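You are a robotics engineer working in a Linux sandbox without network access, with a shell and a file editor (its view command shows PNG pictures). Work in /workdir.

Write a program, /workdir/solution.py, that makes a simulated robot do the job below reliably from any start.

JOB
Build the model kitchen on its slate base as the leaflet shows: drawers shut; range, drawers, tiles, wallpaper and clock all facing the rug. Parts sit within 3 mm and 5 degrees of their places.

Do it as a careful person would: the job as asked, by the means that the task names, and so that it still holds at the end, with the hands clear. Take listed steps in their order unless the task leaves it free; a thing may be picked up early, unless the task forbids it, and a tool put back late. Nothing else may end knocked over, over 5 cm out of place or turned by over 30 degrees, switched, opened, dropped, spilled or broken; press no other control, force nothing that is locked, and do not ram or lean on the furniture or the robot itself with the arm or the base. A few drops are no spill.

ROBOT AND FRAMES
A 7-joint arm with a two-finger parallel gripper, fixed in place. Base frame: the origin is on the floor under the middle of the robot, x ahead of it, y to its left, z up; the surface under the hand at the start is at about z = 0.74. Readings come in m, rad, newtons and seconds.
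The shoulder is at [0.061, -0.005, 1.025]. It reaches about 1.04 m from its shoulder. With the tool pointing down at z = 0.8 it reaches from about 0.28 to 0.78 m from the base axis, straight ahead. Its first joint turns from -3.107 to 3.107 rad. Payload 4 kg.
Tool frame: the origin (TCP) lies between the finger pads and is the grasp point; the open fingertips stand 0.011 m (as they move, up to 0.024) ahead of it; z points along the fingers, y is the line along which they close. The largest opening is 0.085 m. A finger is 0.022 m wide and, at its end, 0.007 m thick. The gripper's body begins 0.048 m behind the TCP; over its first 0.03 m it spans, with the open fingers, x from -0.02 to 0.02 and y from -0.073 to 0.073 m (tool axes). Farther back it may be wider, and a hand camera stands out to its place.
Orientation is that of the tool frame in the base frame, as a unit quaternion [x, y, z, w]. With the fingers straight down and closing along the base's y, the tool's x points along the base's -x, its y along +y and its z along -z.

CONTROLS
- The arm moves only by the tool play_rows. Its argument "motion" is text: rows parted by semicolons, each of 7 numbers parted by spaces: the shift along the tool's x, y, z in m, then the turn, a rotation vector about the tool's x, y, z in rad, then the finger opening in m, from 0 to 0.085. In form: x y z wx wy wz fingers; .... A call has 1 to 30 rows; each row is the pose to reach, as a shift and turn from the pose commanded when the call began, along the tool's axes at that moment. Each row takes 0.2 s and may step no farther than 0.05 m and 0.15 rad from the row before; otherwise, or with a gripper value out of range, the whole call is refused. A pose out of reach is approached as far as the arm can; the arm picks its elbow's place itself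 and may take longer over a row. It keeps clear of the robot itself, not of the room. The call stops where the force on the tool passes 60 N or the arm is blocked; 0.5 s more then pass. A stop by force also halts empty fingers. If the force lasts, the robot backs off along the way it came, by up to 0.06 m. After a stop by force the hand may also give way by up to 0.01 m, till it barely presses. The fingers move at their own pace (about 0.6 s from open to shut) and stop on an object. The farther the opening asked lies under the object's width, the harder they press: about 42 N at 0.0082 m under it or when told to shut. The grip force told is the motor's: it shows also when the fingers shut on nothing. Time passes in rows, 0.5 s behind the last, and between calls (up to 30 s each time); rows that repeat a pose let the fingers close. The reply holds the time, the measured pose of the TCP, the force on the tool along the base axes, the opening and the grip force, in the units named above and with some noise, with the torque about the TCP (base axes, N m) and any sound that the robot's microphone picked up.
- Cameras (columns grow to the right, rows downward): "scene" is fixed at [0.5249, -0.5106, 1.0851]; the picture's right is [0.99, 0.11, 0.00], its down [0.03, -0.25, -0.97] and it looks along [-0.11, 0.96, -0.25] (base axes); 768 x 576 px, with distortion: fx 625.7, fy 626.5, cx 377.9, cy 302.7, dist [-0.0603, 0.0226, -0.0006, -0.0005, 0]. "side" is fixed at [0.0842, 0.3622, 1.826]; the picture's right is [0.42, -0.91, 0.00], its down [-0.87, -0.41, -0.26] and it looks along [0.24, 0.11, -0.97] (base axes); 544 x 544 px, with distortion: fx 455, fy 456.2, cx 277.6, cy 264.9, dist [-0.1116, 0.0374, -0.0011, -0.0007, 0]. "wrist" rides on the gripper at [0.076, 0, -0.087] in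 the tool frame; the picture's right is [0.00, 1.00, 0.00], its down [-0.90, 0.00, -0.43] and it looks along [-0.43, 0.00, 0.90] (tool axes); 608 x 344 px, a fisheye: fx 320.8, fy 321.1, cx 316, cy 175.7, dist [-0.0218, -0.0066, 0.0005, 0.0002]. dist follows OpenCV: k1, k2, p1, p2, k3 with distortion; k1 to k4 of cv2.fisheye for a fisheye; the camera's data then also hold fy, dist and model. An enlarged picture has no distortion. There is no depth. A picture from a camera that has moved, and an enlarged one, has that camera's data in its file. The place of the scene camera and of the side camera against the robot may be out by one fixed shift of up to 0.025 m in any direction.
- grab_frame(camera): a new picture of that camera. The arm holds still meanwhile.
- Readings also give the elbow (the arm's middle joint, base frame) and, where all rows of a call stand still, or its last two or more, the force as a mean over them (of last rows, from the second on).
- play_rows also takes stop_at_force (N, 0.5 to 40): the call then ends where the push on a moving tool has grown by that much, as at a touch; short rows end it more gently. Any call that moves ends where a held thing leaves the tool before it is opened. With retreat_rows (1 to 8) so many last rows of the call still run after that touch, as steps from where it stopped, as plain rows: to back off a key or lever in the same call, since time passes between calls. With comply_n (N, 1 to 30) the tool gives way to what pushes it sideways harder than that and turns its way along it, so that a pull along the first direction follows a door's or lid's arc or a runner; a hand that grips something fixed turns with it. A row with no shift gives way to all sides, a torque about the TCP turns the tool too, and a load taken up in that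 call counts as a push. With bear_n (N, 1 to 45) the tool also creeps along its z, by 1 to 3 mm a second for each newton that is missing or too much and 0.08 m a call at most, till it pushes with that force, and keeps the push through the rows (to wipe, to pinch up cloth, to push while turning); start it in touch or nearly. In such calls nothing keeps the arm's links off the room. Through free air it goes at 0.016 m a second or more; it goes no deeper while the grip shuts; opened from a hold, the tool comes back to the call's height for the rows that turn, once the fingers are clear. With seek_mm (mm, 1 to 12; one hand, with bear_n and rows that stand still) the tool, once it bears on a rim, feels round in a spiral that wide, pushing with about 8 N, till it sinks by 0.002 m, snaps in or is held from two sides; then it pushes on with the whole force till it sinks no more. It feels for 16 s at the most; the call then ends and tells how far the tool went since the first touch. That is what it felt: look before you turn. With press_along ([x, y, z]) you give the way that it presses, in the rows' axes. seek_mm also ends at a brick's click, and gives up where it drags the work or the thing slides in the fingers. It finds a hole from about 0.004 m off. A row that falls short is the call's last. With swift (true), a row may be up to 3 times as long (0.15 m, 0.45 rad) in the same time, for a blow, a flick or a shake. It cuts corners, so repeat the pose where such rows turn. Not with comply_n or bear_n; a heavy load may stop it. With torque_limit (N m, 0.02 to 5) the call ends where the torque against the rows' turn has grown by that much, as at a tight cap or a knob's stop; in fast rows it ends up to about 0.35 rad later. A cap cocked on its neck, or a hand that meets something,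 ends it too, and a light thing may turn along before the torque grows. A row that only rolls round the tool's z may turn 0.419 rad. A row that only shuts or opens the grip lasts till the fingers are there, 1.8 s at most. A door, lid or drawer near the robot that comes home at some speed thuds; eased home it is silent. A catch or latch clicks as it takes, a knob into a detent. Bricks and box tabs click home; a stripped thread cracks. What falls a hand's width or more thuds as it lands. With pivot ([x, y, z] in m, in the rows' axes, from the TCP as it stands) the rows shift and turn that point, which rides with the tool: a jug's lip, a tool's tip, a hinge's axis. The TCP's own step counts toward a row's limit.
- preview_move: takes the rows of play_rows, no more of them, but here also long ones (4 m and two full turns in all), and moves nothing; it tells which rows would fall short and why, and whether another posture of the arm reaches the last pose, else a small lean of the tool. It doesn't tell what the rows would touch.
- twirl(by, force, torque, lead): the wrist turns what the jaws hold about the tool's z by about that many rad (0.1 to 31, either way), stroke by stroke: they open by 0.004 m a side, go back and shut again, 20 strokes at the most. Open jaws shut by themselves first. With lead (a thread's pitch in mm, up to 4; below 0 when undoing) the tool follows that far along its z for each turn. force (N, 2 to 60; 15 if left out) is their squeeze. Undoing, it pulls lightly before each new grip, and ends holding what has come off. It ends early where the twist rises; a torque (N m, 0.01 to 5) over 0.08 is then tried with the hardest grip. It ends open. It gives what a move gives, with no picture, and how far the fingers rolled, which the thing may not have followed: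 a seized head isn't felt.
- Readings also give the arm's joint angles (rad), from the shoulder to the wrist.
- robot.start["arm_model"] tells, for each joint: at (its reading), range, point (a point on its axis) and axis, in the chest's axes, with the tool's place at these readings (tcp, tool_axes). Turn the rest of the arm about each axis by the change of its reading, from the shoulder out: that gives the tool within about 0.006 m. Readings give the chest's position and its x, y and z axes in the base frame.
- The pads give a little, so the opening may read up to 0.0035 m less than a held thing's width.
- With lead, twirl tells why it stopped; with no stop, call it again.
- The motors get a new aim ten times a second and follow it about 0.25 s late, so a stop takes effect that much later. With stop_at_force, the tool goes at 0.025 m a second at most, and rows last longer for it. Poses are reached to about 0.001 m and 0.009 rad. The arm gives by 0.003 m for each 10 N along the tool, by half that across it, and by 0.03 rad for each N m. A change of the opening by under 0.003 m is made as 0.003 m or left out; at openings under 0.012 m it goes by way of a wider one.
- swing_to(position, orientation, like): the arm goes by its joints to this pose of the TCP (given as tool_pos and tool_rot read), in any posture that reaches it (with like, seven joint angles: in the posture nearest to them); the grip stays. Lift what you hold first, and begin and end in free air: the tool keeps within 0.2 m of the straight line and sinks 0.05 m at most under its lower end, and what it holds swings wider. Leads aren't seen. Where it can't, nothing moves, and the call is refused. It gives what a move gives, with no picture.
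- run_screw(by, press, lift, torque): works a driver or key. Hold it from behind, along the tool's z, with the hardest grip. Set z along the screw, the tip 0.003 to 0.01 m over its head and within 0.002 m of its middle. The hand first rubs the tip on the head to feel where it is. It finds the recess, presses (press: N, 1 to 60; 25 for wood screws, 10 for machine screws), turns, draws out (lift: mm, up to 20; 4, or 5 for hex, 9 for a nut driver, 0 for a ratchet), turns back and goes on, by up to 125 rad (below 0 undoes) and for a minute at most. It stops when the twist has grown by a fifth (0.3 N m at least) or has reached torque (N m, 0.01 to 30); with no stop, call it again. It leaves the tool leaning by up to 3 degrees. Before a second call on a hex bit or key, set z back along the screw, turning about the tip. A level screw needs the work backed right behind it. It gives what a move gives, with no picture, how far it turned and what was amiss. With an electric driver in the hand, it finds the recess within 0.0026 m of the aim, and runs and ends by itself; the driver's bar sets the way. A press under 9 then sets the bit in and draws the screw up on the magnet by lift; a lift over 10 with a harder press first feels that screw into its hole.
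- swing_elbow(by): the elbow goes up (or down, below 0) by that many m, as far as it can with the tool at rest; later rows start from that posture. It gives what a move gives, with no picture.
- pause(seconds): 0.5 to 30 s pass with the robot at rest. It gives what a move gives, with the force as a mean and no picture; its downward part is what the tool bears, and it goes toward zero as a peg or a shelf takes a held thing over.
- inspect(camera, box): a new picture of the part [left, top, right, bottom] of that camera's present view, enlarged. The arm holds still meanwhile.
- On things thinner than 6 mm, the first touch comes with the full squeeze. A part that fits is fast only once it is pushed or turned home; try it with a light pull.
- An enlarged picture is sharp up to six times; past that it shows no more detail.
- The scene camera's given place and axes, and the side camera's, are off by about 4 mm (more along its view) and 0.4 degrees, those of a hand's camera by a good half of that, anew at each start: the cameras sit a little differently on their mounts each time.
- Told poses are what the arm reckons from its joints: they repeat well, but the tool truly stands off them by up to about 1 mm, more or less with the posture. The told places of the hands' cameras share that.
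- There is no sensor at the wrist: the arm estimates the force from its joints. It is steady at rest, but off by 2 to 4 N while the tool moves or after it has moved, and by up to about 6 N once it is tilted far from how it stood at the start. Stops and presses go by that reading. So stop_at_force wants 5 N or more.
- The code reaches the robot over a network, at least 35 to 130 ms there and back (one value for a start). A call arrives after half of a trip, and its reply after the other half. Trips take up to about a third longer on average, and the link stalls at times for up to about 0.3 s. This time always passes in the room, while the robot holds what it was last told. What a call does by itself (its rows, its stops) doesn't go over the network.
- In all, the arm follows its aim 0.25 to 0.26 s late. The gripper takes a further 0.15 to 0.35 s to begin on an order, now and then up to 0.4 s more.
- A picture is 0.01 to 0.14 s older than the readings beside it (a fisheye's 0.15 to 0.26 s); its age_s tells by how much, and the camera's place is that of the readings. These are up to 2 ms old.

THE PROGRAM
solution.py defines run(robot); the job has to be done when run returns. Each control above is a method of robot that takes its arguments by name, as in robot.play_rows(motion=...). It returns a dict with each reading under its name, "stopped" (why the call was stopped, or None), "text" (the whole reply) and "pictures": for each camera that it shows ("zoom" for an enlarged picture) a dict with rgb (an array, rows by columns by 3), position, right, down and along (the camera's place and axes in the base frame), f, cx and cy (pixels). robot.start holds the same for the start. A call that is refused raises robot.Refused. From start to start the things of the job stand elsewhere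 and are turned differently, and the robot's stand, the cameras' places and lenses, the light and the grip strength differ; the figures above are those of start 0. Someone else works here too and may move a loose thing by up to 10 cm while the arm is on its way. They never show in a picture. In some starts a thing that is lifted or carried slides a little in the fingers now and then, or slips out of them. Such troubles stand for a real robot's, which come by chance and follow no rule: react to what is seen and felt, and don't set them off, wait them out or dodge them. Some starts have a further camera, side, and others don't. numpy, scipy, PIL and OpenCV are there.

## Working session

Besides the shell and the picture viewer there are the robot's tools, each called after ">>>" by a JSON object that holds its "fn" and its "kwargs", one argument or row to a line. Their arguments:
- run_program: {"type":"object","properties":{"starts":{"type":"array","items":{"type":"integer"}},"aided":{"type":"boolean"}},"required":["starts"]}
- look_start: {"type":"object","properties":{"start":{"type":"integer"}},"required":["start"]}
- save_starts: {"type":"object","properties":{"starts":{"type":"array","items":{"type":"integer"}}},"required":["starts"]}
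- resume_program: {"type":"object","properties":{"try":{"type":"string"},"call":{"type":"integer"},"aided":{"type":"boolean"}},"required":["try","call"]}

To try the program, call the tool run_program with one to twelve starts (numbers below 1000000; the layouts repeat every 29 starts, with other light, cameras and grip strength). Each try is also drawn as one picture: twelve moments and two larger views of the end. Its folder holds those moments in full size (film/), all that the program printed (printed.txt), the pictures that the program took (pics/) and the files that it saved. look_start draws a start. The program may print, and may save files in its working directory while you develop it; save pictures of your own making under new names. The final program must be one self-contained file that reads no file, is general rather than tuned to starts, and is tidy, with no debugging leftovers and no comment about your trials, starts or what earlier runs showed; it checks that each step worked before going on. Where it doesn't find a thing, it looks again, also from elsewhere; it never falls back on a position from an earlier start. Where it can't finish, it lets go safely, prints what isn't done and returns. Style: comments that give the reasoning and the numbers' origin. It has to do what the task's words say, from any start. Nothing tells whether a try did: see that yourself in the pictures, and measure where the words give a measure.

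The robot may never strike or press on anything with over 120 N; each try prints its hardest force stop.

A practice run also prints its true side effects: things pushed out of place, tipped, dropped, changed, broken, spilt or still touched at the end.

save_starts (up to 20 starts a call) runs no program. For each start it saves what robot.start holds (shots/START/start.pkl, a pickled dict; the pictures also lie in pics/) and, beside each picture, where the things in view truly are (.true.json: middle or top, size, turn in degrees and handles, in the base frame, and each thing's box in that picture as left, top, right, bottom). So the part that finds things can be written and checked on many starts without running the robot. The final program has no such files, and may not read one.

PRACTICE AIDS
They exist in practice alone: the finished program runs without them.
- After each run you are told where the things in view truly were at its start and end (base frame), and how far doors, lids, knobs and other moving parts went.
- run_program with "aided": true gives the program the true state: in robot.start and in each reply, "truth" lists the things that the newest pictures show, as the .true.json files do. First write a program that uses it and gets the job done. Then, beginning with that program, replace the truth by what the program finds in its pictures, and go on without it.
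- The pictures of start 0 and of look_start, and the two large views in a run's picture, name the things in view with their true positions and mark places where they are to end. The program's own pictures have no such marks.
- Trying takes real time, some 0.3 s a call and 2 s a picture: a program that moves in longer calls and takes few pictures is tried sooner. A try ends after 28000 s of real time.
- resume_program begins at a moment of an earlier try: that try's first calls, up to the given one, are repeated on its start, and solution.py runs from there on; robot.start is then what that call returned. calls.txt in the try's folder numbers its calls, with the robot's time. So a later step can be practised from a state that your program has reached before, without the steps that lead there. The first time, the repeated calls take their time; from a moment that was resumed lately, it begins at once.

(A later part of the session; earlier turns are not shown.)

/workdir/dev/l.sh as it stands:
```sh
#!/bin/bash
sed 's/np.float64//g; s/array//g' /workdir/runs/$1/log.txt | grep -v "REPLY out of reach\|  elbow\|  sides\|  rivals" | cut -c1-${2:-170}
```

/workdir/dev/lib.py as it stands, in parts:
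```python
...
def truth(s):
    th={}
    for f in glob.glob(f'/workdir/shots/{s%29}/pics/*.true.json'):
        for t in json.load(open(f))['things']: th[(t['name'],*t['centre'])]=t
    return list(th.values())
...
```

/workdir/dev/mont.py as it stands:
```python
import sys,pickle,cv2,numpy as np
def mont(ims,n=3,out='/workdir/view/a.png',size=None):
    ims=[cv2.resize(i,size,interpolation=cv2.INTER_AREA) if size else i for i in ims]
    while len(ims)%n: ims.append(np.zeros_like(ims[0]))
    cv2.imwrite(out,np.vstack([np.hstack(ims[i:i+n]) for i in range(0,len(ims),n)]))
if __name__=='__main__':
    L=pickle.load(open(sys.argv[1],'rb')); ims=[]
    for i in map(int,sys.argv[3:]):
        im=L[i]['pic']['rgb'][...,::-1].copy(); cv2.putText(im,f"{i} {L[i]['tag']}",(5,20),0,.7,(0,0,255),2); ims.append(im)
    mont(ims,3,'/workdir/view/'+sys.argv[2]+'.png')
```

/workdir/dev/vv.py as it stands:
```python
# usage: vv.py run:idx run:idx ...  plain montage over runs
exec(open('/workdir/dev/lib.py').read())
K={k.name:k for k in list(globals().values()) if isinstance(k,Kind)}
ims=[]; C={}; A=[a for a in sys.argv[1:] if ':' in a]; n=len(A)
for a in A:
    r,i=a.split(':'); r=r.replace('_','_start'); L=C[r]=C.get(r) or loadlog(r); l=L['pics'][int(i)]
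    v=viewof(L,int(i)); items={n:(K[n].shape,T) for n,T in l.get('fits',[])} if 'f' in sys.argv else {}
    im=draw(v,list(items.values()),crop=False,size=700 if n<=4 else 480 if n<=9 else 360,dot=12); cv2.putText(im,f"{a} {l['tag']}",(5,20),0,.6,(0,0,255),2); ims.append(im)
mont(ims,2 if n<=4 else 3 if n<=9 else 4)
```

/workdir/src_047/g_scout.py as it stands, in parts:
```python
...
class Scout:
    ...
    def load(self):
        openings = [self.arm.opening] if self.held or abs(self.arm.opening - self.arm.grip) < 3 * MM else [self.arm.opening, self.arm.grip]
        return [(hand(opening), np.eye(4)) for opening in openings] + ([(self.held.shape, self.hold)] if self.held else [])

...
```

```bash
cd /workdir; dev/l.sh 047_start4 190 | sed -n '/=== 19/,$p' | grep -v "model#\|audit [0-9] \|audit 1[0-3] \|fit#.* base" | tail -75 | cut -c1-170
```

```text
[2884]   fit#429 drawer 0.81 667 [ 0.05 -0.08  0.  ] 0.2 
[2884] straighten wallpaper wall
[3108]   fit#439 tile panel 0.78 247 [0.99 0.18 0.03] 0.3 lean 0.06
[3108]   fit#439 mantel 0.84 3598 [ 0.05 -0.01 -0.  ] -0.0 
[3108]   fit#439 wallpaper wall 0.76 2117 [1.5  0.7  0.05] 0.0 lean 3.07
[3108]   fit#439 wallpaper wall 0.76 2116 [0.26 0.21 0.02] -0.0 lean 3.16
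[3108]   audit 19 wallp 0.86 2133 [ 0.71  0.98 -1.65] [ 2.45 -0.06  0.03] best 0.76 [0.6  1.88 0.07] [ 3.16 -0.    0.08]
[3108]   fit#439 clock 0.82 640 [0.57 0.26 0.  ] 0.1 
[3108]   fit#439 clock 0.83 468 [0.64 0.4  0.  ] 0.2 
[3108]   audit 18 clock 0.87 754 [-0.37  0.29  0.57] [-0.42  0.03  0.7 ] best 0.87 [-0.36  0.28  0.61] [-0.42 -0.    0.68]
[3108]   fit#439 vase 0.66 365 [ 0.1   0.52 -0.  ] -0.0 
[3108]   audit 17 vase 0.72 428 [0.01 0.31 0.56] [-0.38 -0.09  0.24] best 0.73 [0.03 0.26 0.64] [-0.46 -0.2   0.24]
[3108]   fit#439 plant 0.81 134 [-0.21  0.49  0.  ] -0.0 
[3108]   audit 16 plant 0.93 199 [ 0.35 -0.39  0.6 ] [-0.33 -0.13  0.24] best 0.93 [ 0.36 -0.42  0.67] [-0.32 -0.23  0.24]
[3108]   fit#439 hotplate lid 0.85 991 [-0.22 -0.04 -0.  ] -0.0 
[3108]   fit#439 hotplate lid 0.86 1196 [-0.1   0.29 -0.  ] -0.0 
[3108]   fit#439 scone board 0.77 576 [0.49 0.36 0.  ] -0.0 
[3108]   fit#439 worktop 0.81 1421 [ 0.53 -0.21  0.  ] -0.0 
[3108]   fit#439 worktop 0.77 1362 [0.36 0.3  0.  ] 0.2 
[3108]   fit#439 drawer 0.83 639 [ 0.28 -0.67  0.  ] -0.4 
[3108]   fit#439 drawer 0.82 636 [ 0.25 -0.4   0.  ] 0.4 
[3108]   fit#439 drawer 0.82 590 [ 0.36 -0.56  0.  ] -0.1 
[3108]   fit#439 drawer 0.81 593 [-0.21 -0.61  0.  ] -0.2 
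[3108]   fit#439 drawer 0.82 672 [ 0.18 -0.28  0.  ] -0.0 
[3108]   fit#439 drawer 0.81 670 [ 0.06 -0.12  0.  ] 0.1 
[3108] straighten wallpaper wall
[3329]   fit#449 tile panel 0.76 252 [ 0.47 -0.3  -0.  ] 0.2 lean -0.36
[3329]   fit#449 mantel 0.83 3593 [-0.08  0.06  0.  ] 0.0 
[3329]   fit#449 wallpaper wall 0.76 2126 [1.53 0.74 0.06] 0.0 lean 3.11
[3329]   fit#449 wallpaper wall 0.76 2122 [0.24 0.22 0.01] -0.0 lean 3.20
[3329]   audit 19 wallp 0.86 2139 [ 0.74  0.99 -1.69] [ 2.46 -0.1  -0.01] best 0.76 [0.58 1.94 0.07] [ 3.21 -0.    0.07]
[3329]   fit#449 clock 0.82 648 [0.61 0.19 0.  ] 0.0 
[3329]   fit#449 clock 0.83 474 [0.68 0.28 0.  ] -0.0 
[3329]   audit 18 clock 0.86 765 [-0.38  0.3   0.54] [-0.4  -0.02  0.76] best 0.86 [-0.36  0.29  0.58] [-0.39 -0.1   0.74]
[3329]   fit#449 vase 0.66 367 [ 0.18  0.44 -0.  ] -0.0 
[3329]   audit 17 vase 0.73 430 [0.04 0.31 0.5 ] [-0.36 -0.1   0.28] best 0.72 [0.07 0.27 0.57] [-0.41 -0.2   0.28]
[3329]   fit#449 plant 0.86 132 [-0.05  0.49 -0.  ] -0.0 
[3329]   audit 16 plant 0.93 200 [ 0.32 -0.35  0.47] [-0.34 -0.13  0.28] best 0.86 [ 0.29 -0.2   0.05] [-0.27  0.02  0.28]
[3329]   fit#449 hotplate lid 0.85 994 [-0.21 -0.01 -0.  ] -0.0 
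[3329]   fit#449 hotplate lid 0.86 1193 [-0.1   0.32 -0.  ] -0.0 
[3329]   fit#449 scone board 0.78 576 [0.47 0.36 0.  ] -0.0 
[3329]   fit#449 worktop 0.79 1418 [ 0.54 -0.18  0.  ] -0.0 
[3329]   fit#449 worktop 0.76 1357 [0.35 0.26 0.  ] 0.2 
[3329]   fit#449 drawer 0.83 639 [ 0.26 -0.67  0.  ] -0.4 
[3329]   fit#449 drawer 0.82 637 [ 0.21 -0.35  0.  ] 0.5 
[3329]   fit#449 drawer 0.80 588 [ 0.36 -0.58  0.  ] -0.1 
[3329]   fit#449 drawer 0.82 596 [-0.21 -0.62  0.  ] -0.2 
[3329]   fit#449 drawer 0.83 668 [ 0.13 -0.28  0.  ] 0.1 
[3329]   fit#449 drawer 0.81 668 [ 0.08 -0.1   0.  ] 0.1 
[3329] straighten wallpaper wall
[3549]   fit#459 tile panel 0.76 247 [1.02 0.21 0.03] 0.2 lean 0.04
[3549]   fit#459 mantel 0.83 3594 [ 0.07 -0.01  0.  ] -0.0 
[3549]   fit#459 wallpaper wall 0.75 2128 [1.53 0.74 0.06] 0.0 lean 3.09
[3549]   fit#459 wallpaper wall 0.76 2123 [0.28 0.24 0.02] -0.0 lean 3.20
[3549]   audit 19 wallp 0.86 2136 [ 0.73  1.02 -1.74] [ 2.44 -0.09 -0.01] best 0.76 [0.6  1.97 0.08] [ 3.2  -0.    0.05]
[3549]   fit#459 clock 0.82 647 [0.57 0.26 0.  ] 0.0 
[3549]   fit#459 clock 0.82 474 [0.64 0.37 0.  ] 0.1 
[3549]   audit 18 clock 0.87 768 [-0.39  0.31  0.57] [-0.39  0.06  0.71] best 0.86 [-0.38  0.3   0.61] [-0.38  0.03  0.69]
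[3549]   fit#459 vase 0.66 366 [ 0.14  0.49 -0.  ] -0.0 
[3549]   audit 17 vase 0.72 427 [0.04 0.37 0.52] [-0.32 -0.16  0.23] best 0.72 [0.09 0.34 0.61] [-0.25 -0.42  0.24]
[3549]   fit#459 plant 0.85 131 [-0.16  0.49  0.  ] -0.0 
[3549]   audit 16 plant 0.92 200 [ 0.34 -0.34  0.54] [-0.35 -0.16  0.23] best 0.85 [ 0.27 -0.19  0.06] [-0.27  0.02  0.23]
[3549]   fit#459 hotplate lid 0.85 994 [-0.2  -0.03 -0.  ] -0.0 
[3549]   fit#459 hotplate lid 0.86 1193 [-0.08  0.3  -0.  ] -0.0 
[3549]   fit#459 scone board 0.77 576 [0.52 0.37 0.  ] -0.0 
[3549]   fit#459 worktop 0.81 1425 [ 0.53 -0.21  0.  ] -0.1 
[3549]   fit#459 worktop 0.75 1354 [0.42 0.33 0.  ] 0.1 
[3549]   fit#459 drawer 0.83 641 [ 0.27 -0.67  0.  ] -0.4 
[3549]   fit#459 drawer 0.82 634 [ 0.28 -0.43  0.  ] 0.4 
[3549]   fit#459 drawer 0.81 588 [ 0.38 -0.59  0.  ] -0.2 
[3549]   fit#459 drawer 0.80 589 [-0.2  -0.59  0.  ] -0.2 
[3549]   fit#459 drawer 0.82 664 [ 0.19 -0.27  0.  ] -0.0 
[3549]   fit#459 drawer 0.79 665 [ 0.08 -0.09  0.  ] 0.1 
[3549] DONE
[3564] CPU 270
```

```bash
cd /workdir; for r in runs/04[4-7]_start*; do grep -h "audit 19" $r/log.txt | head -1 | sed "s|^|${r#runs/} |" | cut -c1-170; done; echo; for r in runs/04[4-7]_start*; do grep -h "slotted" $r/log.txt | tail -1 | sed "s|^|${r#runs/} |" | cut -c1-150; done; dev/l.sh 047_start4 190 | sed -n '/=== 19/,/BUILT 19/p' | cut -c1-150 | tail -32
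```

```text
044_start14 [2113]   audit 19 wallp 0.83 2146 [-0.5   0.9  -1.92] [ 0.12 -0.17 -0.16] best 0.70 [-0.7   2.1   0.01] [ 1.04 -0.   -0.06]
045_start11 [2388]   audit 19 wallp 0.81 2212 [-0.08  0.27 -2.13] [-0.04 -0.1  -0.02] best 0.76 [ 0.25  0.08 -2.31] [-0.13 -0.3  -0.12]
045_start13 [3896]   audit 19 wallp 0.76 2182 [-1.47  1.98 -1.98] [0.34 0.14 0.14] best 0.75 [-1.35  1.8  -2.02] [0.28 0.08 0.09]
045_start2 [2568]   audit 19 wallp 0.79 2155 [-0.12  1.4  -2.49] [ 0.12 -0.1  -0.06] best 0.78 [-0.18  1.26 -2.98] [-0.07 -0.1  -0.02]
045_start3 [2768]   audit 19 wallp 0.74 2206 [-0.01  0.8  -2.42] [-0.02 -0.03 -0.14] best 0.72 [ 0.23  0.6  -2.69] [-0.16 -0.16 -0.19]
045_start8 [2428]   audit 19 wallp 0.77 2092 [-1.02  0.85 -2.63] [0.03 0.07 0.14] best 0.73 [-0.61  0.41 -3.35] [-0.31 -0.14 -0.04]
046_start1 [2450]   audit 19 wallp 0.80 2032 [-0.99  1.62 -2.25] [0.28 0.03 0.  ] best 0.80 [-0.87  1.47 -2.38] [ 0.2  -0.05 -0.05]
046_start12 [2514]   audit 19 wallp 0.69 2212 [ 0.54  0.85 -2.85] [ 0.02 -0.06 -0.04] best 0.69 [ 0.5   0.76 -2.94] [-0.03 -0.03 -0.03]
046_start5 [4161]   audit 19 wallp 0.63 2164 [-2.02  1.84 -2.05] [0.24 0.27 0.17] best 0.63 [-1.73  1.65 -2.18] [0.15 0.11 0.06]
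046_start7 [2586]   audit 19 wallp 0.86 1990 [-0.23  0.91 -1.83] [0.16 0.12 0.02] best 0.85 [-0.12  0.71 -2.11] [ 0.02  0.05 -0.03]
046_start9 [2829]   audit 19 wallp 0.81 2072 [ 0.24  1.09 -2.62] [ 0.01 -0.03  0.04] best 0.81 [ 0.3  1.2 -2.5] [ 0.07 -0.08  0.  ]
047_start0 [2262]   audit 19 wallp 0.84 2135 [ 0.85  0.77 -2.02] [ 0.14 -0.07 -0.21] best 0.75 [0.74 1.44 0.  ] [ 0.95  0.   -0.16]
047_start15 [2412]   audit 19 wallp 0.85 2025 [-0.2   0.58 -1.78] [ 0.29  0.05 -0.11] best 0.75 [-0.18  1.15  0.02] [ 1.    0.01 -0.11]
047_start17 [2342]   audit 19 wallp 0.81 2073 [-0.48  0.87 -1.46] [ 0.35 -0.01  0.03] best 0.74 [-0.49  1.52  0.02] [0.95 0.   0.01]
047_start19 [2769]   audit 19 wallp 0.80 2029 [-0.53  1.49 -1.58] [0.56 0.11 0.09] best 0.71 [-0.3   1.89  0.03] [ 1.13  0.   -0.1 ]
047_start20 [2319]   audit 19 wallp 0.85 2060 [-0.27  0.75 -1.65] [ 0.12 -0.03  0.08] best 0.75 [-0.22  1.78  0.03] [0.9 0.  0. ]
047_start4 [2658]   audit 19 wallp 0.87 2151 [ 0.6   0.91 -1.73] [ 1.68 -0.03  0.03] best 0.77 [0.59 1.87 0.07] [ 2.45 -0.    0.04]
047_start6 [2237]   audit 19 wallp 0.81 1974 [-0.65  1.26 -1.58] [0.4  0.13 0.19] best 0.80 [-0.54  1.51 -1.39] [0.53 0.04 0.11]

045_start11 [2183]   slotted#357 0.81 1821 [ 0.39  0.42 -2.31] [ 0.19 -0.3  -0.11]
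045_start13 [3681]   slotted#468 0.81 1802 [-1.36  0.9  -2.03] [ 0.19  0.08 -0.  ]
045_start2 [2359]   slotted#369 0.84 1803 [-0.04  0.36 -2.98] [ 0.06 -0.1  -0.02]
045_start3 [2548]   slotted#345 0.84 1802 [-0.19  0.61 -2.69] [ 0.12 -0.16 -0.03]
045_start6 [2118]   slotted#303 0.48 2667 [-0.16  0.   -0.43] [ 0.24 -0.01  0.12]
045_start8 [2216]   slotted#350 0.83 1788 [-0.53  0.29 -3.35] [ 0.05 -0.14 -0.01]
046_start0 [1419]   slotted#269 0.80 1274 [ 0.4  -0.03 -8.97] [-0.31  0.    0.02]
046_start1 [2247]   slotted#375 0.87 1795 [-0.91  1.26 -2.39] [ 0.28 -0.05 -0.12]
046_start12 [2305]   slotted#377 0.89 1792 [ 0.19 -0.21 -2.91] [-0.02 -0.03 -0.07]
046_start5 [3953]   slotted#562 0.91 1824 [-2.15  0.5  -2.18] [ 0.16  0.11 -0.02]
046_start6 [1778]   slotted#323 0.66 2672 [ 0.56 -0.02  0.6 ] [-0.05  0.45 -0.31]
046_start7 [2382]   slotted#388 0.89 1814 [-0.52  0.46 -2.11] [ 0.18  0.05 -0.03]
046_start9 [2624]   slotted#401 0.86 1857 [ 0.2   0.53 -2.5 ] [ 0.07 -0.08 -0.08]
047_start0 [2062]   slotted#352 0.78 1817 [ 0.49  1.4  -0.  ] [ 0.62  0.   -0.01]
047_start15 [2203]   slotted#363 0.72 1772 [-0.02  0.47  0.  ] [0.29 0.   0.31]
047_start16 [1498]   slotted#267 0.80 2684 [0.03 0.31 0.02] [ 0.   -0.    0.01]
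047_start17 [2162]   slotted#335 0.68 1767 [-0.04  0.6   0.  ] [ 0.44 -0.    0.39]
047_start18 [1511]   slotted#256 0.87 2672 [ 0.81 -0.04  0.01] [ 0.   -0.01  0.09]
047_start19 [2555]   slotted#365 0.67 1763 [-0.61  1.89  0.03] [ 0.94 -0.    0.07]
047_start20 [2124]   slotted#340 0.73 1725 [-0.25  0.61  0.01] [ 0.48 -0.    0.09]
047_start4 [2457]   slotted#409 0.72 1731 [0.75 1.24 0.04] [ 2.01  0.   -0.  ]
047_start6 [2032]   slotted#333 0.84 1828 [-1.42  0.72 -1.39] [0.23 0.04 0.01]
[2371]   fit#394 wallpaper wall 0.89 319 [ 0.12  0.17 -0.01] 0.2 lean -3.27
[2373]   fit#395 rack 0.73 1891 [ 0.34  0.12 -0.  ] 0.1 
[2373]   fit#395 wallpaper wall 0.85 645 [-0.1  -0.19  0.01] -0.1 lean -3.26
[2378]   gripped 8.2 8.720653821241756 19.8 [-0.57  0.77  1.65]
[2381]   panel#396 0.73 155 [ 0.   -0.42  0.  ] [ 0.4  -0.76 -0.07] 7.4
[2381]   notch [ 3.13 -0.28 -1.19] [ 0.27 -0.58  0.14] [ 0.11  1.73 -0.84]
[2385]   panel#397 0.84 133 [0.   0.2  0.02] [-0.88  0.06 -0.02] 7.0
[2385]   notch [ 0.86 -3.16 -0.19] [-0.69  0.07 -0.18] [0.99 1.27 0.58]
[2388]   touched [ 0.57 -0.65 -1.41] [ 0.8  -0.96  2.73]
[2392]   gripped 6.6 7.0 22.6 [-0.93  1.28 -1.46]
[2395]   panel#398 0.84 115 [ 0.    0.01 -0.  ] [-0.05 -0.91  0.06] 6.6
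[2395]   low way (30, (0.012))
[2407]   panel#399 0.87 115 [-0.   -0.04  0.  ] [-0.09 -0.07 -0.01] 6.6
[2408]   fit#400 base 0.71 655 [-0.33  0.08  0.  ] 0.0 
[2411]   touched [0.14 1.76 3.7 ] [-0.8   2.21  8.39]
[2413]   panel#401 0.79 120 [-0. -0. -0.] [ 0.15 -3.38 -0.04] 6.6
[2415]   fit#402 base 0.69 1409 [0.07 0.01 0.  ] -0.0 
[2418]   REPLY stopped in row 4 the force on the tool changed by as much as was asked; the commanded pose now lies on the row's line, as far along as 
[2418]   short stopped in row 4: the force on the tool changed by as much as was asked; the commanded pose now lies on the row's line, as far along as
[2420]   touched [-0.73 -0.33 10.96] [ 0.47  1.72 -1.48]
[2422]   panel#403 0.97 118 [-0.    0.03 -0.  ] [-0.27  0.59  0.03] 6.6
[2425]   fit#404 base 0.72 1967 [ 0.08 -0.01  0.  ] 0.0 
[2427]   panel#405 0.96 118 [ 0.    0.01 -0.  ] [ 0.08 -0.05  0.01] 6.6
[2428]   corner [-2.46  0.12 19.58] [0.22 1.18 0.06]
[2430]   feel [ 0.  0. -0.] [-0.02  0.69 -0.75] [-0.33  2.97 -0.88]
[2432]   ease 4 [-0.67  0.36 -0.54] [0.24 0.06 0.17] [-0.64  3.56 -1.3 ]
[2434]   ease 7 [-0.85 -0.35 -0.81] [0.06 0.02 0.07] [-0.31  2.34 -1.35]
[2436]   ease 9 [ 0.29  0.66 -0.8 ] [ 0.36 -0.17  0.1 ] [-1.16  1.72 -1.11]
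[2438]   ease 16 [ 1.13  1.05 -0.9 ] [ 0.32 -0.26 -0.05] [-0.66  1.34 -0.83]
[2457]   fit#409 wallpaper wall 0.72 1731 [1.4  0.35 0.04] -0.0 lean 2.01
[2457]   slotted#409 0.72 1731 [0.75 1.24 0.04] [ 2.01  0.   -0.  ]
[2457] BUILT 19 wallpaper wall [0.75 1.24 0.04] -0.0
```

```bash
cd /workdir; ls runs/047_start4 | tail -22; cat dev/lib.py | head -70; python3 - <<'E'
import json
d=json.load(open('/workdir/shots/4/pics/000_scene.true.json')) if __import__('os').path.exists('/workdir/shots/4/pics/000_scene.true.json') else None
print(str(d)[:1500])
E
```

```text
cp_8.pkl
cp_9.pkl
cp_stock.pkl
film
film.png
log.pkl
log.txt
my_drag30.png
my_drag54.png
my_mant.png
my_mantstuck.png
my_tile.png
my_tilea.png
my_tileb.png
my_tilec.png
my_wall.png
my_walla.png
my_wallb.png
my_wallc.png
pics
printed.txt
solution.py
import sys,pickle,glob,time,json,os,traceback
SAVED=[]; NOTE=[]; KNOWN={'time_s','tool_pos','tool_rot','wrist_force','ft_torque','opening','grasp_force','joint angles','elbow','chest position','chest axes','text','pictures','stopped','arm_model','truth','mean force',"joints allow a turn about the tool's z of"}
log=print
for _f in sorted(glob.glob('/workdir/src/[a-z]_*.py')): exec(compile(open(_f).read(),_f,'exec'))
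sys.path.insert(0,'/workdir/dev')
from mont import mont
np.set_printoptions(precision=2,suppress=True,linewidth=180)
def loadrun(d,M=None):
    L=pickle.load(open(d+'/log.pkl','rb')); M=np.eye(4) if M is None else M; V=[]
    for l in L['pics']: v=View(l['pic'],M,l['opening']); v.tag=l['tag']; V.append(v)
    return L,V
def untone(t):
    m,a,b=t[...,0],t[...,1]/1.5,t[...,2]; g=m-(a-b)/3
    return np.clip(np.exp(np.stack([g-b,g,g+a],-1))-12,0,255).astype(np.uint8)
def bright(im): return (255*(im/255.)**0.75).astype(np.uint8)
def draw(v,items,crop=True,size=608,m=20,dot=14):
    lo=np.zeros(2); hi=v.size*1.
    if crop:
        us=np.vstack([v.project(apply(T,s.corners)) for s,T in items]); lo=np.maximum(us.min(0)-m,0); hi=np.minimum(us.max(0)+m,v.size)
    k=size/max(max(hi-lo),10)
    im=bright(cv2.warpAffine(v.rgb[...,::-1],np.array([[k,0,-k*lo[0]],[0,k,-k*lo[1]]]),(size,size),flags=cv2.INTER_CUBIC)).copy()
    for n,(s,T) in enumerate(items):
        i=v.outline(s,T,items[:n]+items[n+1:])
        for u in (v.project(apply(T,s.p[i]))-lo)*k: cv2.circle(im,(int(u[0]*16),int(u[1]*16)),dot,(0,0,255),-1,cv2.LINE_AA,4)
    return im
def truth(s):
    th={}
    for f in glob.glob(f'/workdir/shots/{s%29}/pics/*.true.json'):
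        for t in json.load(open(f))['things']: th[(t['name'],*t['centre'])]=t
    return list(th.values())
def loadlog(r):
    r=r if 'start' in r else r.replace('_','_start'); L=pickle.load(open(f'/workdir/runs/{r}/log.pkl','rb')); L['dir']=f'/workdir/runs/{r}'; return L
def viewof(L,i):
    l=L['pics'][i]; p=dict(l['pic'])
    key=lambda q:tuple(np.round(np.r_[q['position'],q['along'],q['f'],q.get('age_s',0)],4))
    if p['rgb'] is None:
        if 'files' not in L: L['files']={key(json.load(open(f))):f[:-4]+'png' for f in glob.glob(L['dir']+'/pics/*_zoom.json')}
        p['rgb']=cv2.imread(L['files'][key(p)])[...,::-1].copy()
    v=View(p,L['M'],l['opening']); v.rgb=p['rgb']; return v
{'time_s': 0.0, 'things': [{'name': 'model range', 'centre': [0.353, 0.567, 0.778], 'size': [0.133, 0.051, 0.077], 'yaw': -46.0, 'tilt': 0, 'foot_top_z': [0.74, 0.817], 'box': [354, 220, 400, 278]}, {'name': 'model hotplate lid', 'centre': [0.185, 0.539, 0.746], 'size': [0.031, 0.031, 0.011], 'yaw': -133.0, 'tilt': 0, 'foot_top_z': [0.74, 0.751], 'box': [283, 251, 295, 262]}, {'name': 'model hotplate lid', 'centre': [0.231, 0.435, 0.746], 'size': [0.031, 0.031, 0.011], 'yaw': 75.0, 'tilt': 0, 'foot_top_z': [0.74, 0.751], 'box': [266, 273, 285, 285]}, {'name': 'model scone board', 'centre': [0.733, 0.265, 0.749], 'size': [0.034, 0.034, 0.018], 'yaw': 146.0, 'tilt': 0, 'foot_top_z': [0.74, 0.758], 'box': [512, 399, 543, 422]}, {'name': 'model unit carcass', 'centre': [0.267, 0.502, 0.776], 'size': [0.058, 0.047, 0.073], 'yaw': -12.0, 'tilt': 0, 'foot_top_z': [0.74, 0.813], 'box': [293, 230, 336, 281]}, {'name': 'model worktop', 'centre': [0.324, 0.328, 0.744], 'size': [0.058, 0.051, 0.008], 'yaw': -146.0, 'tilt': 0, 'foot_top_z': [0.74, 0.748], 'box': [259, 304, 300, 324]}, {'name': 'model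 drawer', 'centre': [0.537, 0.152, 0.749], 'size': [0.055, 0.047, 0.018], 'yaw': -46.0, 'tilt': 0, 'foot_top_z': [0.74, 0.758], 'box': [308, 389, 355, 429]}, {'name': 'model drawer', 'centre': [0.378, 0.254, 0.749], 'size': [0.055, 0.047, 0.018], 'yaw': 89.0, 'tilt': 0, 'foot_top_z': [0.74, 0.758], 'box': [252, 324, 302, 357]}, {'name': 'model drawer', 'centre': [0.579, 0.215, 0.749], 'size': 
```

```bash
cd /workdir; python3 - <<'E'
exec(open('/workdir/dev/lib.py').read())
for s in (0,4,7,12,20):
    for t in truth(s):
        if 'wall' in t['name'] or 'tile' in t['name']: print(s,t['name'],t['centre'],t['size'],t['foot_top_z'],t['tilt'])
E
for r in runs/04[4-7]_start*; do grep -h "audit 15\|audit 18" $r/log.txt | tail -1 | sed "s|^|${r#runs/} |" | cut -c1-100; done; grep -h "slotted" runs/04[5-7]_start*/log.txt | awk '$4>2000 && $4<2500 || $4<1500' | head -30 | cut -c1-100
```

```text
0 model tile panel [0.332, 0.76, 0.81] [0.19, 0.006, 0.131] [0.745, 0.876] 0
0 model wallpaper wall [0.351, 0.8, 0.843] [0.25, 0.007, 0.196] [0.745, 0.941] 2
4 model tile panel [0.377, 0.642, 0.81] [0.19, 0.006, 0.131] [0.745, 0.876] 0
4 model wallpaper wall [0.409, 0.674, 0.843] [0.25, 0.007, 0.196] [0.745, 0.941] 2
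7 model tile panel [0.179, 0.688, 0.81] [0.19, 0.006, 0.131] [0.745, 0.876] 0
7 model wallpaper wall [0.209, 0.722, 0.843] [0.25, 0.007, 0.196] [0.745, 0.941] 2
12 model tile panel [0.284, 0.663, 0.81] [0.19, 0.006, 0.131] [0.745, 0.876] 0
12 model wallpaper wall [0.312, 0.698, 0.843] [0.25, 0.007, 0.196] [0.745, 0.941] 2
20 model tile panel [0.25, 0.611, 0.81] [0.19, 0.006, 0.131] [0.745, 0.876] 0
20 model wallpaper wall [0.282, 0.642, 0.843] [0.25, 0.007, 0.196] [0.745, 0.941] 2
044_start0 [1816]   audit 18 clock 0.79 619 [-0.58  0.49  0.59] [-0.08  0.1   0.51] best 0.74 [-0.48
044_start14 [2113]   audit 18 clock 0.83 816 [-0.27  0.55  0.79] [-0.25 -0.14  0.85] best 0.69 [0.06
045_start11 [2388]   audit 18 clock 0.81 663 [1.2  0.78 0.67] [-0.64 -0.23  1.77] best 0.83 [1.13 0.
045_start13 [3896]   audit 18 clock 0.75 708 [-1.05  0.94 -0.12] [-0.37  0.17 -0.28] best 0.74 [-1.0
045_start2 [2568]   audit 18 clock 0.76 845 [0.1  0.56 0.5 ] [-0.1  -0.26 -0.31] best 0.71 [ 0.05  1
045_start3 [2768]   audit 18 clock 0.69 728 [-0.06  0.62  0.28] [ 0.22 -0.49 -0.34] best 0.68 [-0.15
045_start8 [2428]   audit 18 clock 0.76 733 [-0.85  1.27 -0.2 ] [-0.11  0.19  0.28] best 0.67 [-0.92
046_start1 [2450]   audit 18 clock 0.80 532 [0.55 0.48 0.29] [-0.16  0.08  1.1 ] best 0.77 [0.64 1.0
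046_start12 [2514]   audit 18 clock 0.71 693 [-0.4   1.2  -0.09] [-0.08 -0.39  0.97] best 0.73 [-0.5
046_start5 [4161]   audit 18 clock 0.66 664 [-0.38  1.02 -0.02] [-0.48 -0.64  0.28] best 0.55 [0.11 
046_start7 [2586]   audit 18 clock 0.87 713 [0.11 0.62 0.45] [-0.69  0.27  0.22] best 0.89 [0.17 0.8
046_start9 [2829]   audit 18 clock 0.78 742 [-0.66  0.26  0.27] [0.09 0.   0.9 ] best 0.78 [-0.66  0
047_start0 [2262]   audit 18 clock 0.86 803 [ 0.83 -0.12  0.63] [-0.48  0.05 -0.35] best 0.82 [ 0.97
047_start15 [2412]   audit 18 clock 0.87 618 [ 0.08 -0.12  0.29] [-0.33  0.02  0.19] best 0.86 [ 0.1
047_start16 [3714]   audit 18 clock 0.79 725 [ 0.5  -0.22  0.43] [0.12 0.19 0.03] best 0.79 [ 0.48 -
047_start17 [2342]   audit 18 clock 0.84 792 [-0.73  0.07  0.83] [-0.24  0.01  0.26] best 0.66 [-0.2
047_start18 [2751]   audit 15 mante 0.87 4272 [0.42 0.53 0.24] [ 0.05 -0.07  0.03] best 0.85 [0.42 0
047_start19 [2769]   audit 18 clock 0.83 863 [ 0.03 -0.57  0.38] [-0.46  0.13 -0.37] best 0.80 [ 0.1
047_start20 [2319]   audit 18 clock 0.88 795 [-0.3   0.54  0.76] [-0.33 -0.03  1.08] best 0.73 [-0.2
047_start4 [3549]   audit 18 clock 0.87 768 [-0.39  0.31  0.57] [-0.39  0.06  0.71] best 0.86 [-0.38
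047_start6 [2237]   audit 18 clock 0.83 866 [ 0.45 -0.03  1.09] [-0.27  0.06  0.62] best 0.62 [ 1.2 
[1423]   slotted#252 0.71 1441 [-0.96  0.3  -0.83] [0.06 0.08 0.03]
[2492]   slotted#341 0.71 1421 [-0.24 -0.01 -1.26] [-0.07 -0.18 -0.14]
[1557]   slotted#261 0.63 1458 [-0.77  0.36 -1.03] [ 0.07  0.01 -0.07]
[1820]   slotted#262 0.65 1440 [-0.35  0.28 -0.74] [-0.04  0.13  0.05]
[1942]   slotted#277 0.68 2494 [0.27 0.16 0.73] [ 0.46 -0.14  0.04]
[1936]   slotted#279 0.53 1471 [0.62 0.28 0.25] [ 0.08 -0.09 -0.02]
[1544]   slotted#259 0.65 1460 [-0.08  0.62 -0.35] [ 0.14 -0.44 -0.01]
[1419]   slotted#269 0.80 1274 [ 0.4  -0.03 -8.97] [-0.31  0.    0.02]
[1647]   slotted#294 0.72 1461 [-0.12 -0.47  0.09] [-0.02  0.43  0.3 ]
[1353]   slotted#249 0.73 1437 [ 0.73 -0.18 -1.5 ] [-0.05  0.05 -0.02]
[3340]   slotted#477 0.65 1314 [-0.19  1.29  0.59] [ 0.79 -0.16 -0.26]
[1687]   slotted#308 0.73 1459 [-0.82  0.16  0.05] [-0.13  0.12 -0.07]
[1722]   slotted#299 0.80 1437 [ 0.64 -0.06 -0.66] [0.1  0.   0.07]
[2032]   slotted#318 0.79 1277 [-1.97  0.2  -0.98] [-0.15  0.78  0.05]
[1472]   slotted#269 0.70 1292 [0.09 0.21 0.  ] [-0.09  0.   -0.06]
[1423]   slotted#252 0.81 1465 [0.47 0.17 0.  ] [ 0.08 -0.    0.04]
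[1422]   slotted#252 0.83 1480 [-1.    0.13 -1.01] [ 0.03  0.13 -0.01]
[1557]   slotted#252 0.81 1444 [ 0.05 -0.14  0.02] [0.09 0.1  0.04]
[1423]   slotted#241 0.78 1463 [-0.62 -0.55  0.01] [-0.14 -0.   -0.08]
[1907]   slotted#282 0.74 1452 [-0.39 -0.42  0.01] [-0.2  -0.   -0.02]
[1525]   slotted#259 0.84 1454 [-0.55 -0.32  0.01] [-0.02  0.    0.01]
[1663]   slotted#294 0.78 1438 [-0.56  0.33  0.01] [-0.05  0.   -0.02]
[1420]   slotted#250 0.67 1458 [ 0.06 -0.19  0.04] [-0.03  0.2  -0.02]
```

```bash
cd /workdir; python3 dev/vv.py 047_4:405 047_4:406 047_4:407 047_4:408 047_4:409 047_4:459; ls runs/047_start4/film
```

```text
00_0s.png
01_78s.png
02_179s.png
03_373s.png
04_709s.png
05_969s.png
06_1197s.png
07_1632s.png
08_2223s.png
09_2737s.png
10_3196s.png
11_3564s.png
```

View /workdir/view/a.png

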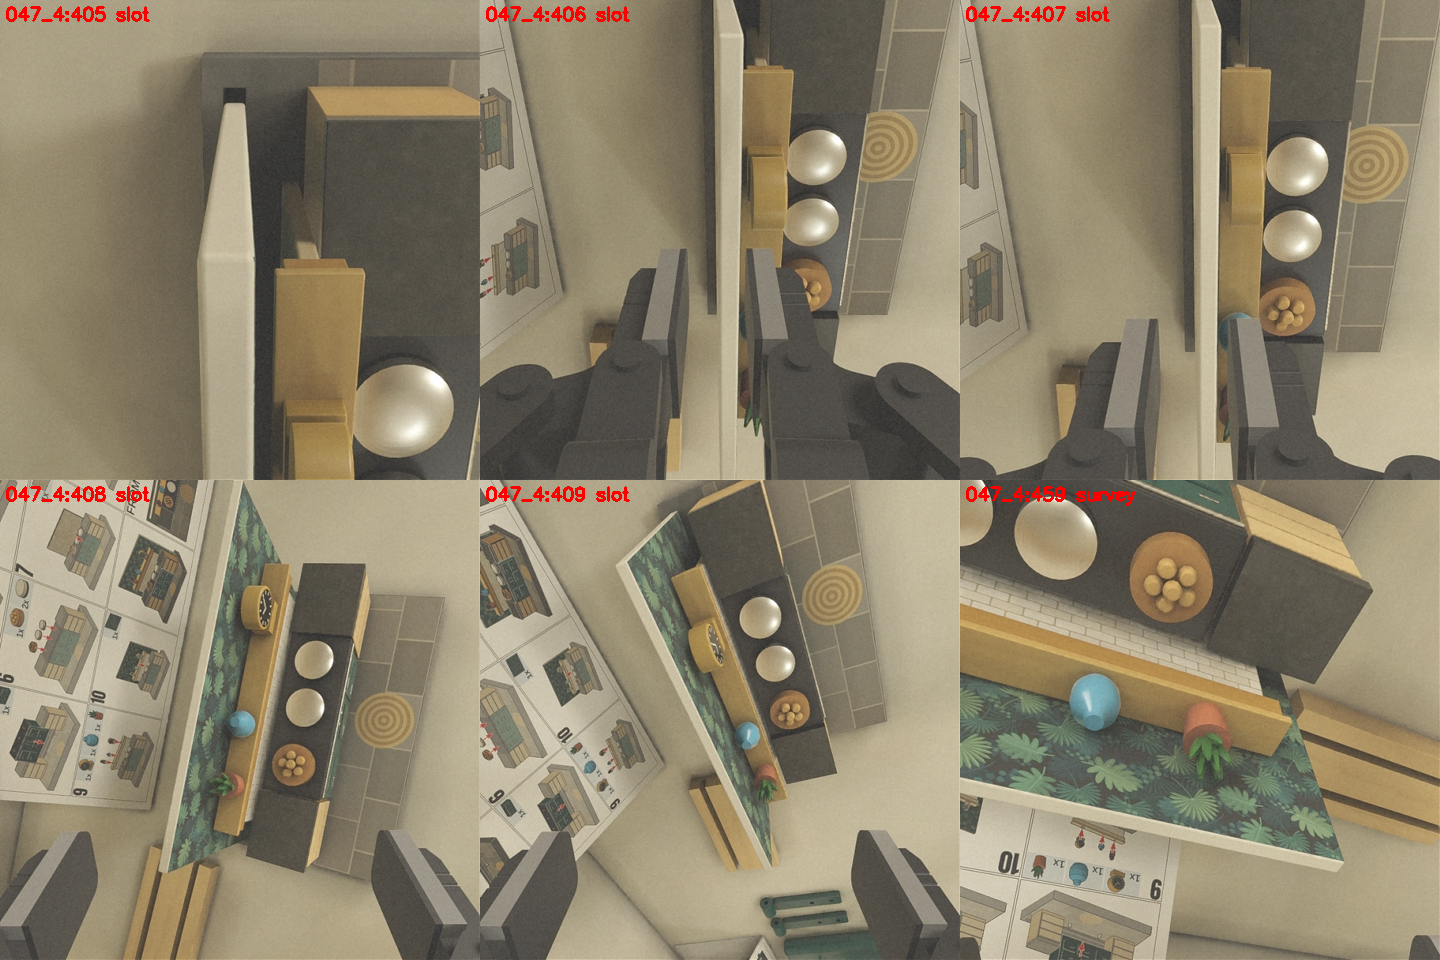

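```bash
cd /workdir; for r in runs/04[6-7]_start*; do echo "${r#runs/}: $(dev/l.sh ${r#runs/} | sed -n '/=== 15/,/BUILT 15/p' | grep "tile panel\|stuck\|feel" | sed 's/^\[[0-9]*\] *//; s/fit#[0-9]* tile panel//; s/TROUBLE the mantel//; s/  */ /g; s/feel \[[^]]*\] \(\[[^]]*\]\).*/F\1/' | head -9 | tr '\n' '|' | cut -c1-330)"; done
```

```text
046_start0:  0.87 157 [ 1.47 -1.14 -0. ] -0.1 lean -0.44| 0.83 156 [-0.4 0.44 0. ] -0.3 lean 3.89|F[-0.04 2.9 6.95]|F[-0.04 3.32 6.93]|F[0.02 2.5 7.06]|F[0.1 3.6 6.8]|F[0.09 2.29 7.17]|F[0.1 3.75 6.99]|F[0.26 1.92 7.11]|
046_start1:  0.86 109 [ 1.1 -0.82 -0. ] -0.2 lean 2.42| 0.67 470 [-0.66 1.22 0.02] 0.0 lean 0.13|F[-0.27 -0.53 0.08]|
046_start12:  0.88 108 [ 0.29 -0.47 -0. ] 0.1 lean 2.37| 0.87 480 [-0.54 0.25 0. ] -0.1 lean -0.28|F[ 0.41 0.07 -0.31]|
046_start4: 
046_start5:  0.82 107 [ 0.3 -0.83 -0.01] 0.2 lean 3.09| 0.65 500 [-0.67 0.33 -0. ] -0.2 lean 0.57|F[-0.33 -0.42 -0.47]|
046_start6:  0.89 112 [ 0.44 -0.63 -0.01] 0.1 lean 2.41| 0.66 474 [-0.41 0.93 0.01] -0.3 lean 0.19|F[ 0.91 -0.15 -0.25]|
046_start7:  0.91 102 [ 0.85 -1.05 -0.01] 0.1 lean 2.43| 0.85 483 [-0.82 0.44 0. ] -0.1 lean -0.22|F[-0.17 0.02 -0.51]|
046_start9:  0.90 103 [ 0.84 -0.87 -0.02] -0.2 lean 4.06| 0.88 441 [-0.82 0.87 0.02] 0.2 lean -0.07|F[ 0.32 -0.61 -0.52]|
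047_start0:  0.90 166 [ 0.11 -0.26 0. ] 0.1 lean -0.12| 0.90 316 [-0.03 -0.06 0. ] 0.0 lean -0.14|F[ 0.07 0.02 -0.93]|
047_start10: 
047_start15:  0.91 224 [-0.4 0.42 -0. ] -0.0 lean 0.08| 0.90 457 [0.25 0.2 0.01] -0.0 lean 0.23|F[-0.49 0.43 0.68]| stuck on its way in| 0.90 106 [-0.76 0.43 -0.01] -0.1 lean 2.68| 0.84 462 [ 0.25 -0.71 0.01] 0.0 lean 0.04|F[0.39 0.42 1.69]| stuck on its way in| 0.89 103 [-0.22 0.04 -0. ] -0.1 lean 2.38|
047_start16:  0.92 232 [ 0.56 -0.11 0. ] 0.1 lean 0.17| 0.93 466 [0.14 0.18 0. ] -0.0 lean 0.27|F[ 0.51 -0.38 -0.19]|
047_start17:  0.87 241 [-0.36 0.46 0. ] 0.0 lean -0.05| 0.89 469 [0.29 0.25 0.01] 0.0 lean 0.12|F[-0.14 -0.05 -1.14]|
047_start18:  0.90 231 [-0.6 0.27 0. ] 0.0 lean -0.40| 0.87 473 [ 0.18 -0.18 -0. ] 0.0 lean -0.38|F[-0.02 0.01 0.02]|
047_start19:  0.86 112 [ 0.64 -0.73 -0. ] 0.1 lean 2.19| 0.77 451 [-0.54 0.7 -0. ] -0.2 lean -0.15|F[0.34 1.05 0.81]|
047_start20:  0.82 156 [-0.72 1.07 -0. ] -0.0 lean 0.01| 0.83 264 [ 0.14 -0.11 0. ] -0.0 lean 0.02|F[-0.18 0. -0.32]|
047_start4:  0.97 106 [-0.1 -0.1 -0. ] -0.1 lean 2.42| 0.83 464 [ 0.7 -1.02 0. ] 0.0 lean -0.19|F[-0.13 0.6 -0.16]| stuck on its way in| 0.83 109 [-0.4 0.26 -0. ] -0.1 lean 2.29| 0.78 465 [-0.62 0.7 0. ] 0.0 lean -0.12|F[-0.02 0.88 1.15]| stuck on its way in| 0.84 230 [-0.3 -0.04 0. ] -0.0 lean -0.32|
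047_start6:  0.85 115 [-0.24 0.04 -0. ] 0.2 lean 2.42| 0.74 462 [-0.44 0.55 0. ] -0.2 lean 0.01|F[-0.24 -0.03 0.26]|
```

```bash
cd /workdir; for r in 047_start4 047_start15; do dev/l.sh $r 150| sed -n '/=== 15/,/BUILT 15/p' | grep "plan\|SLID\|stuck\|feel\|ease\|gripped" ; done; for r in 047_start0 047_start17 047_start19 047_start6; do echo $r; dev/l.sh $r 150| sed -n '/=== 15/,/BUILT 15/p' | grep "plan\|ease 7\|ease 8" ; done
```

```text
[1680] plan mantel 1.02 [-80.     0.    26.34] [ 0.  0. -1.] 0.0398 0.0318
[1694]   gripped 19.1 19.8 18.6 [-0.32  0.78  0.33]
[1712]   feel [ 0.  0. -0.] [-0.13  0.6  -0.16] [0.7  0.79 0.68]
[1714]   ease 4 [ 0.34  1.24 -0.24] [-0.1   0.2  -0.02] [0.9  0.77 0.29]
[1716]   ease 7 [0.45 1.33 2.11] [ 0.38  0.2  -0.01] [0.98 0.91 3.52]
[1718]   ease 9 [-0.25  1.45  4.38] [ 0.46  0.71 -0.16] [0.84 1.3  6.98]
[1718] TROUBLE the mantel stuck on its way in
[1764] plan mantel 0.26 [ 0.    0.   26.34] [ 0.  0. -1.] 0.0398 0.0318
[1776]   gripped 19.1 19.8 18.0 [-1.24  0.93 -0.62]
[1810]   feel [ 0.  0. -0.] [-0.02  0.88  1.15] [0.42 0.69 1.24]
[1812]   ease 4 [1.4  0.55 0.69] [ 0.02 -0.07  0.08] [ 2.19 -0.44  1.4 ]
[1814]   ease 7 [1.07 0.81 4.48] [0.28 0.45 0.09] [ 2.2  -0.84  5.68]
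[1814] TROUBLE the mantel stuck on its way in
[1863] plan mantel 0.26 [ 0.    0.   26.34] [ 0.  0. -1.] 0.0398 0.0318
[1876]   gripped 19.1 19.8 23.2 [1.38 0.45 2.3 ]
[1904]   feel [ 0.  0. -0.] [ 0.42  0.11 -0.38] [ 1.01  0.95 -0.19]
[1906]   ease 4 [-0.1  -0.39 -0.4 ] [0.11 0.06 0.11] [ 0.78  0.92 -0.61]
[1908]   ease 7 [-0.18 -0.22 -0.3 ] [-0.03  0.04  0.15] [ 0.74  0.94 -0.22]
[1910]   ease 9 [-0.29 -0.02 -0.1 ] [-0.08 -0.    0.15] [0.34 0.67 2.05]
[1912]   ease 8 [ 0.4  -0.18 -0.2 ] [-0.12  0.03  0.14] [0.   0.95 1.71]
[1443] plan mantel 0.33 [ 0.    0.   26.34] [ 0.  0. -1.] 0.0398 0.0318
[1455]   gripped 19.2 19.8 32.1 [-1.6   1.92  0.28]
[1473]   feel [0. 0. 0.] [-0.49  0.43  0.68] [-1.04  2.37  4.23]
[1475]   ease 4 [0.47 0.01 0.71] [-0.03 -0.36  0.15] [0.28 1.52 4.06]
[1477]   ease 7 [-0.14  1.25  4.39] [0.23 0.16 0.15] [-0.16  1.35 10.35]
[1477] TROUBLE the mantel stuck on its way in
[1525] plan mantel 0.25 [ 0.    0.   26.34] [ 0.  0. -1.] 0.0398 0.0318
[1537]   gripped 19.2 19.8 32.1 [-1.42  0.96  0.02]
[1567]   feel [0. 0. 0.] [0.39 0.42 1.69] [-0.08  2.16  3.41]
[1569]   ease 4 [1.5  0.27 1.43] [ 0.17 -0.72 -0.03] [1.54 0.8  3.38]
[1571]   ease 7 [1.1  1.62 5.1 ] [ 0.17 -0.17 -0.03] [0.79 1.08 9.51]
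[1571] TROUBLE the mantel stuck on its way in
[1618] plan mantel 0.25 [ 0.    0.   26.34] [ 0.  0. -1.] 0.0398 0.0318
[1630]   gripped 19.2 19.8 31.4 [-0.23  2.37  0.2 ]
[1656]   feel [ 0.  0. -0.] [ 0.73 -0.15 -0.71] [ 1.04  1.79 -0.45]
[1658]   ease 4 [-0.08  0.2  -0.74] [ 0.17 -0.03 -0.06] [ 1.18  1.48 -0.71]
[1660]   ease 7 [ 0.12  0.02 -0.44] [ 0.09  0.11 -0.02] [ 0.95  1.96 -0.31]
[1662]   ease 9 [ 0.29 -0.13 -0.26] [-0.09 -0.24 -0.13] [0.41 2.18 1.63]
[1664]   ease 8 [-0.06  0.08  0.03] [-0.11  0.05 -0.17] [0.04 2.19 2.67]
047_start0
[1490] plan mantel 0.54 [-40.     0.    26.34] [ 0.  0. -1.] 0.0398 0.0318
[1531]   ease 7 [-0.5   0.69 -0.7 ] [-0.13  0.05  0.  ] [-0.53 -0.49  0.17]
[1535]   ease 8 [-0.2   0.59 -0.19] [-0.2  -0.13 -0.1 ] [ 1.11 -0.44  0.85]
047_start17
[1573] plan mantel 0.33 [ 0.    0.   26.34] [ 0.  0. -1.] 0.0398 0.0318
[1614]   ease 7 [ 0.16 -0.14 -0.74] [ 0.08 -0.08 -0.01] [0.03 0.49 1.9 ]
[1618]   ease 8 [-0.05  0.77 -0.24] [-0.25 -0.24 -0.01] [0.32 0.43 1.07]
047_start19
[1923] plan mantel 0.31 [ 0.    0.   26.34] [ 0.  0. -1.] 0.0398 0.0318
[1964]   ease 7 [-0.27  0.17 -0.78] [ 0.12 -0.41 -0.21] [-0.06 -1.04 -1.43]
[1968]   ease 8 [ 0.01  0.8  -0.08] [ 0.09 -0.7  -0.21] [-0.32 -0.55  1.06]
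047_start6
[1440] plan mantel 0.32 [ 0.    0.   26.34] [ 0.  0. -1.] 0.0398 0.0318
[1479]   ease 7 [-0.58 -0.39  0.07] [0.02 0.25 0.07] [ 0.57 -0.63 -1.27]
[1482]   ease 8 [-0.27 -0.27  0.05] [-0.03 -0.29  0.11] [ 0.22 -0.21  1.15]
```

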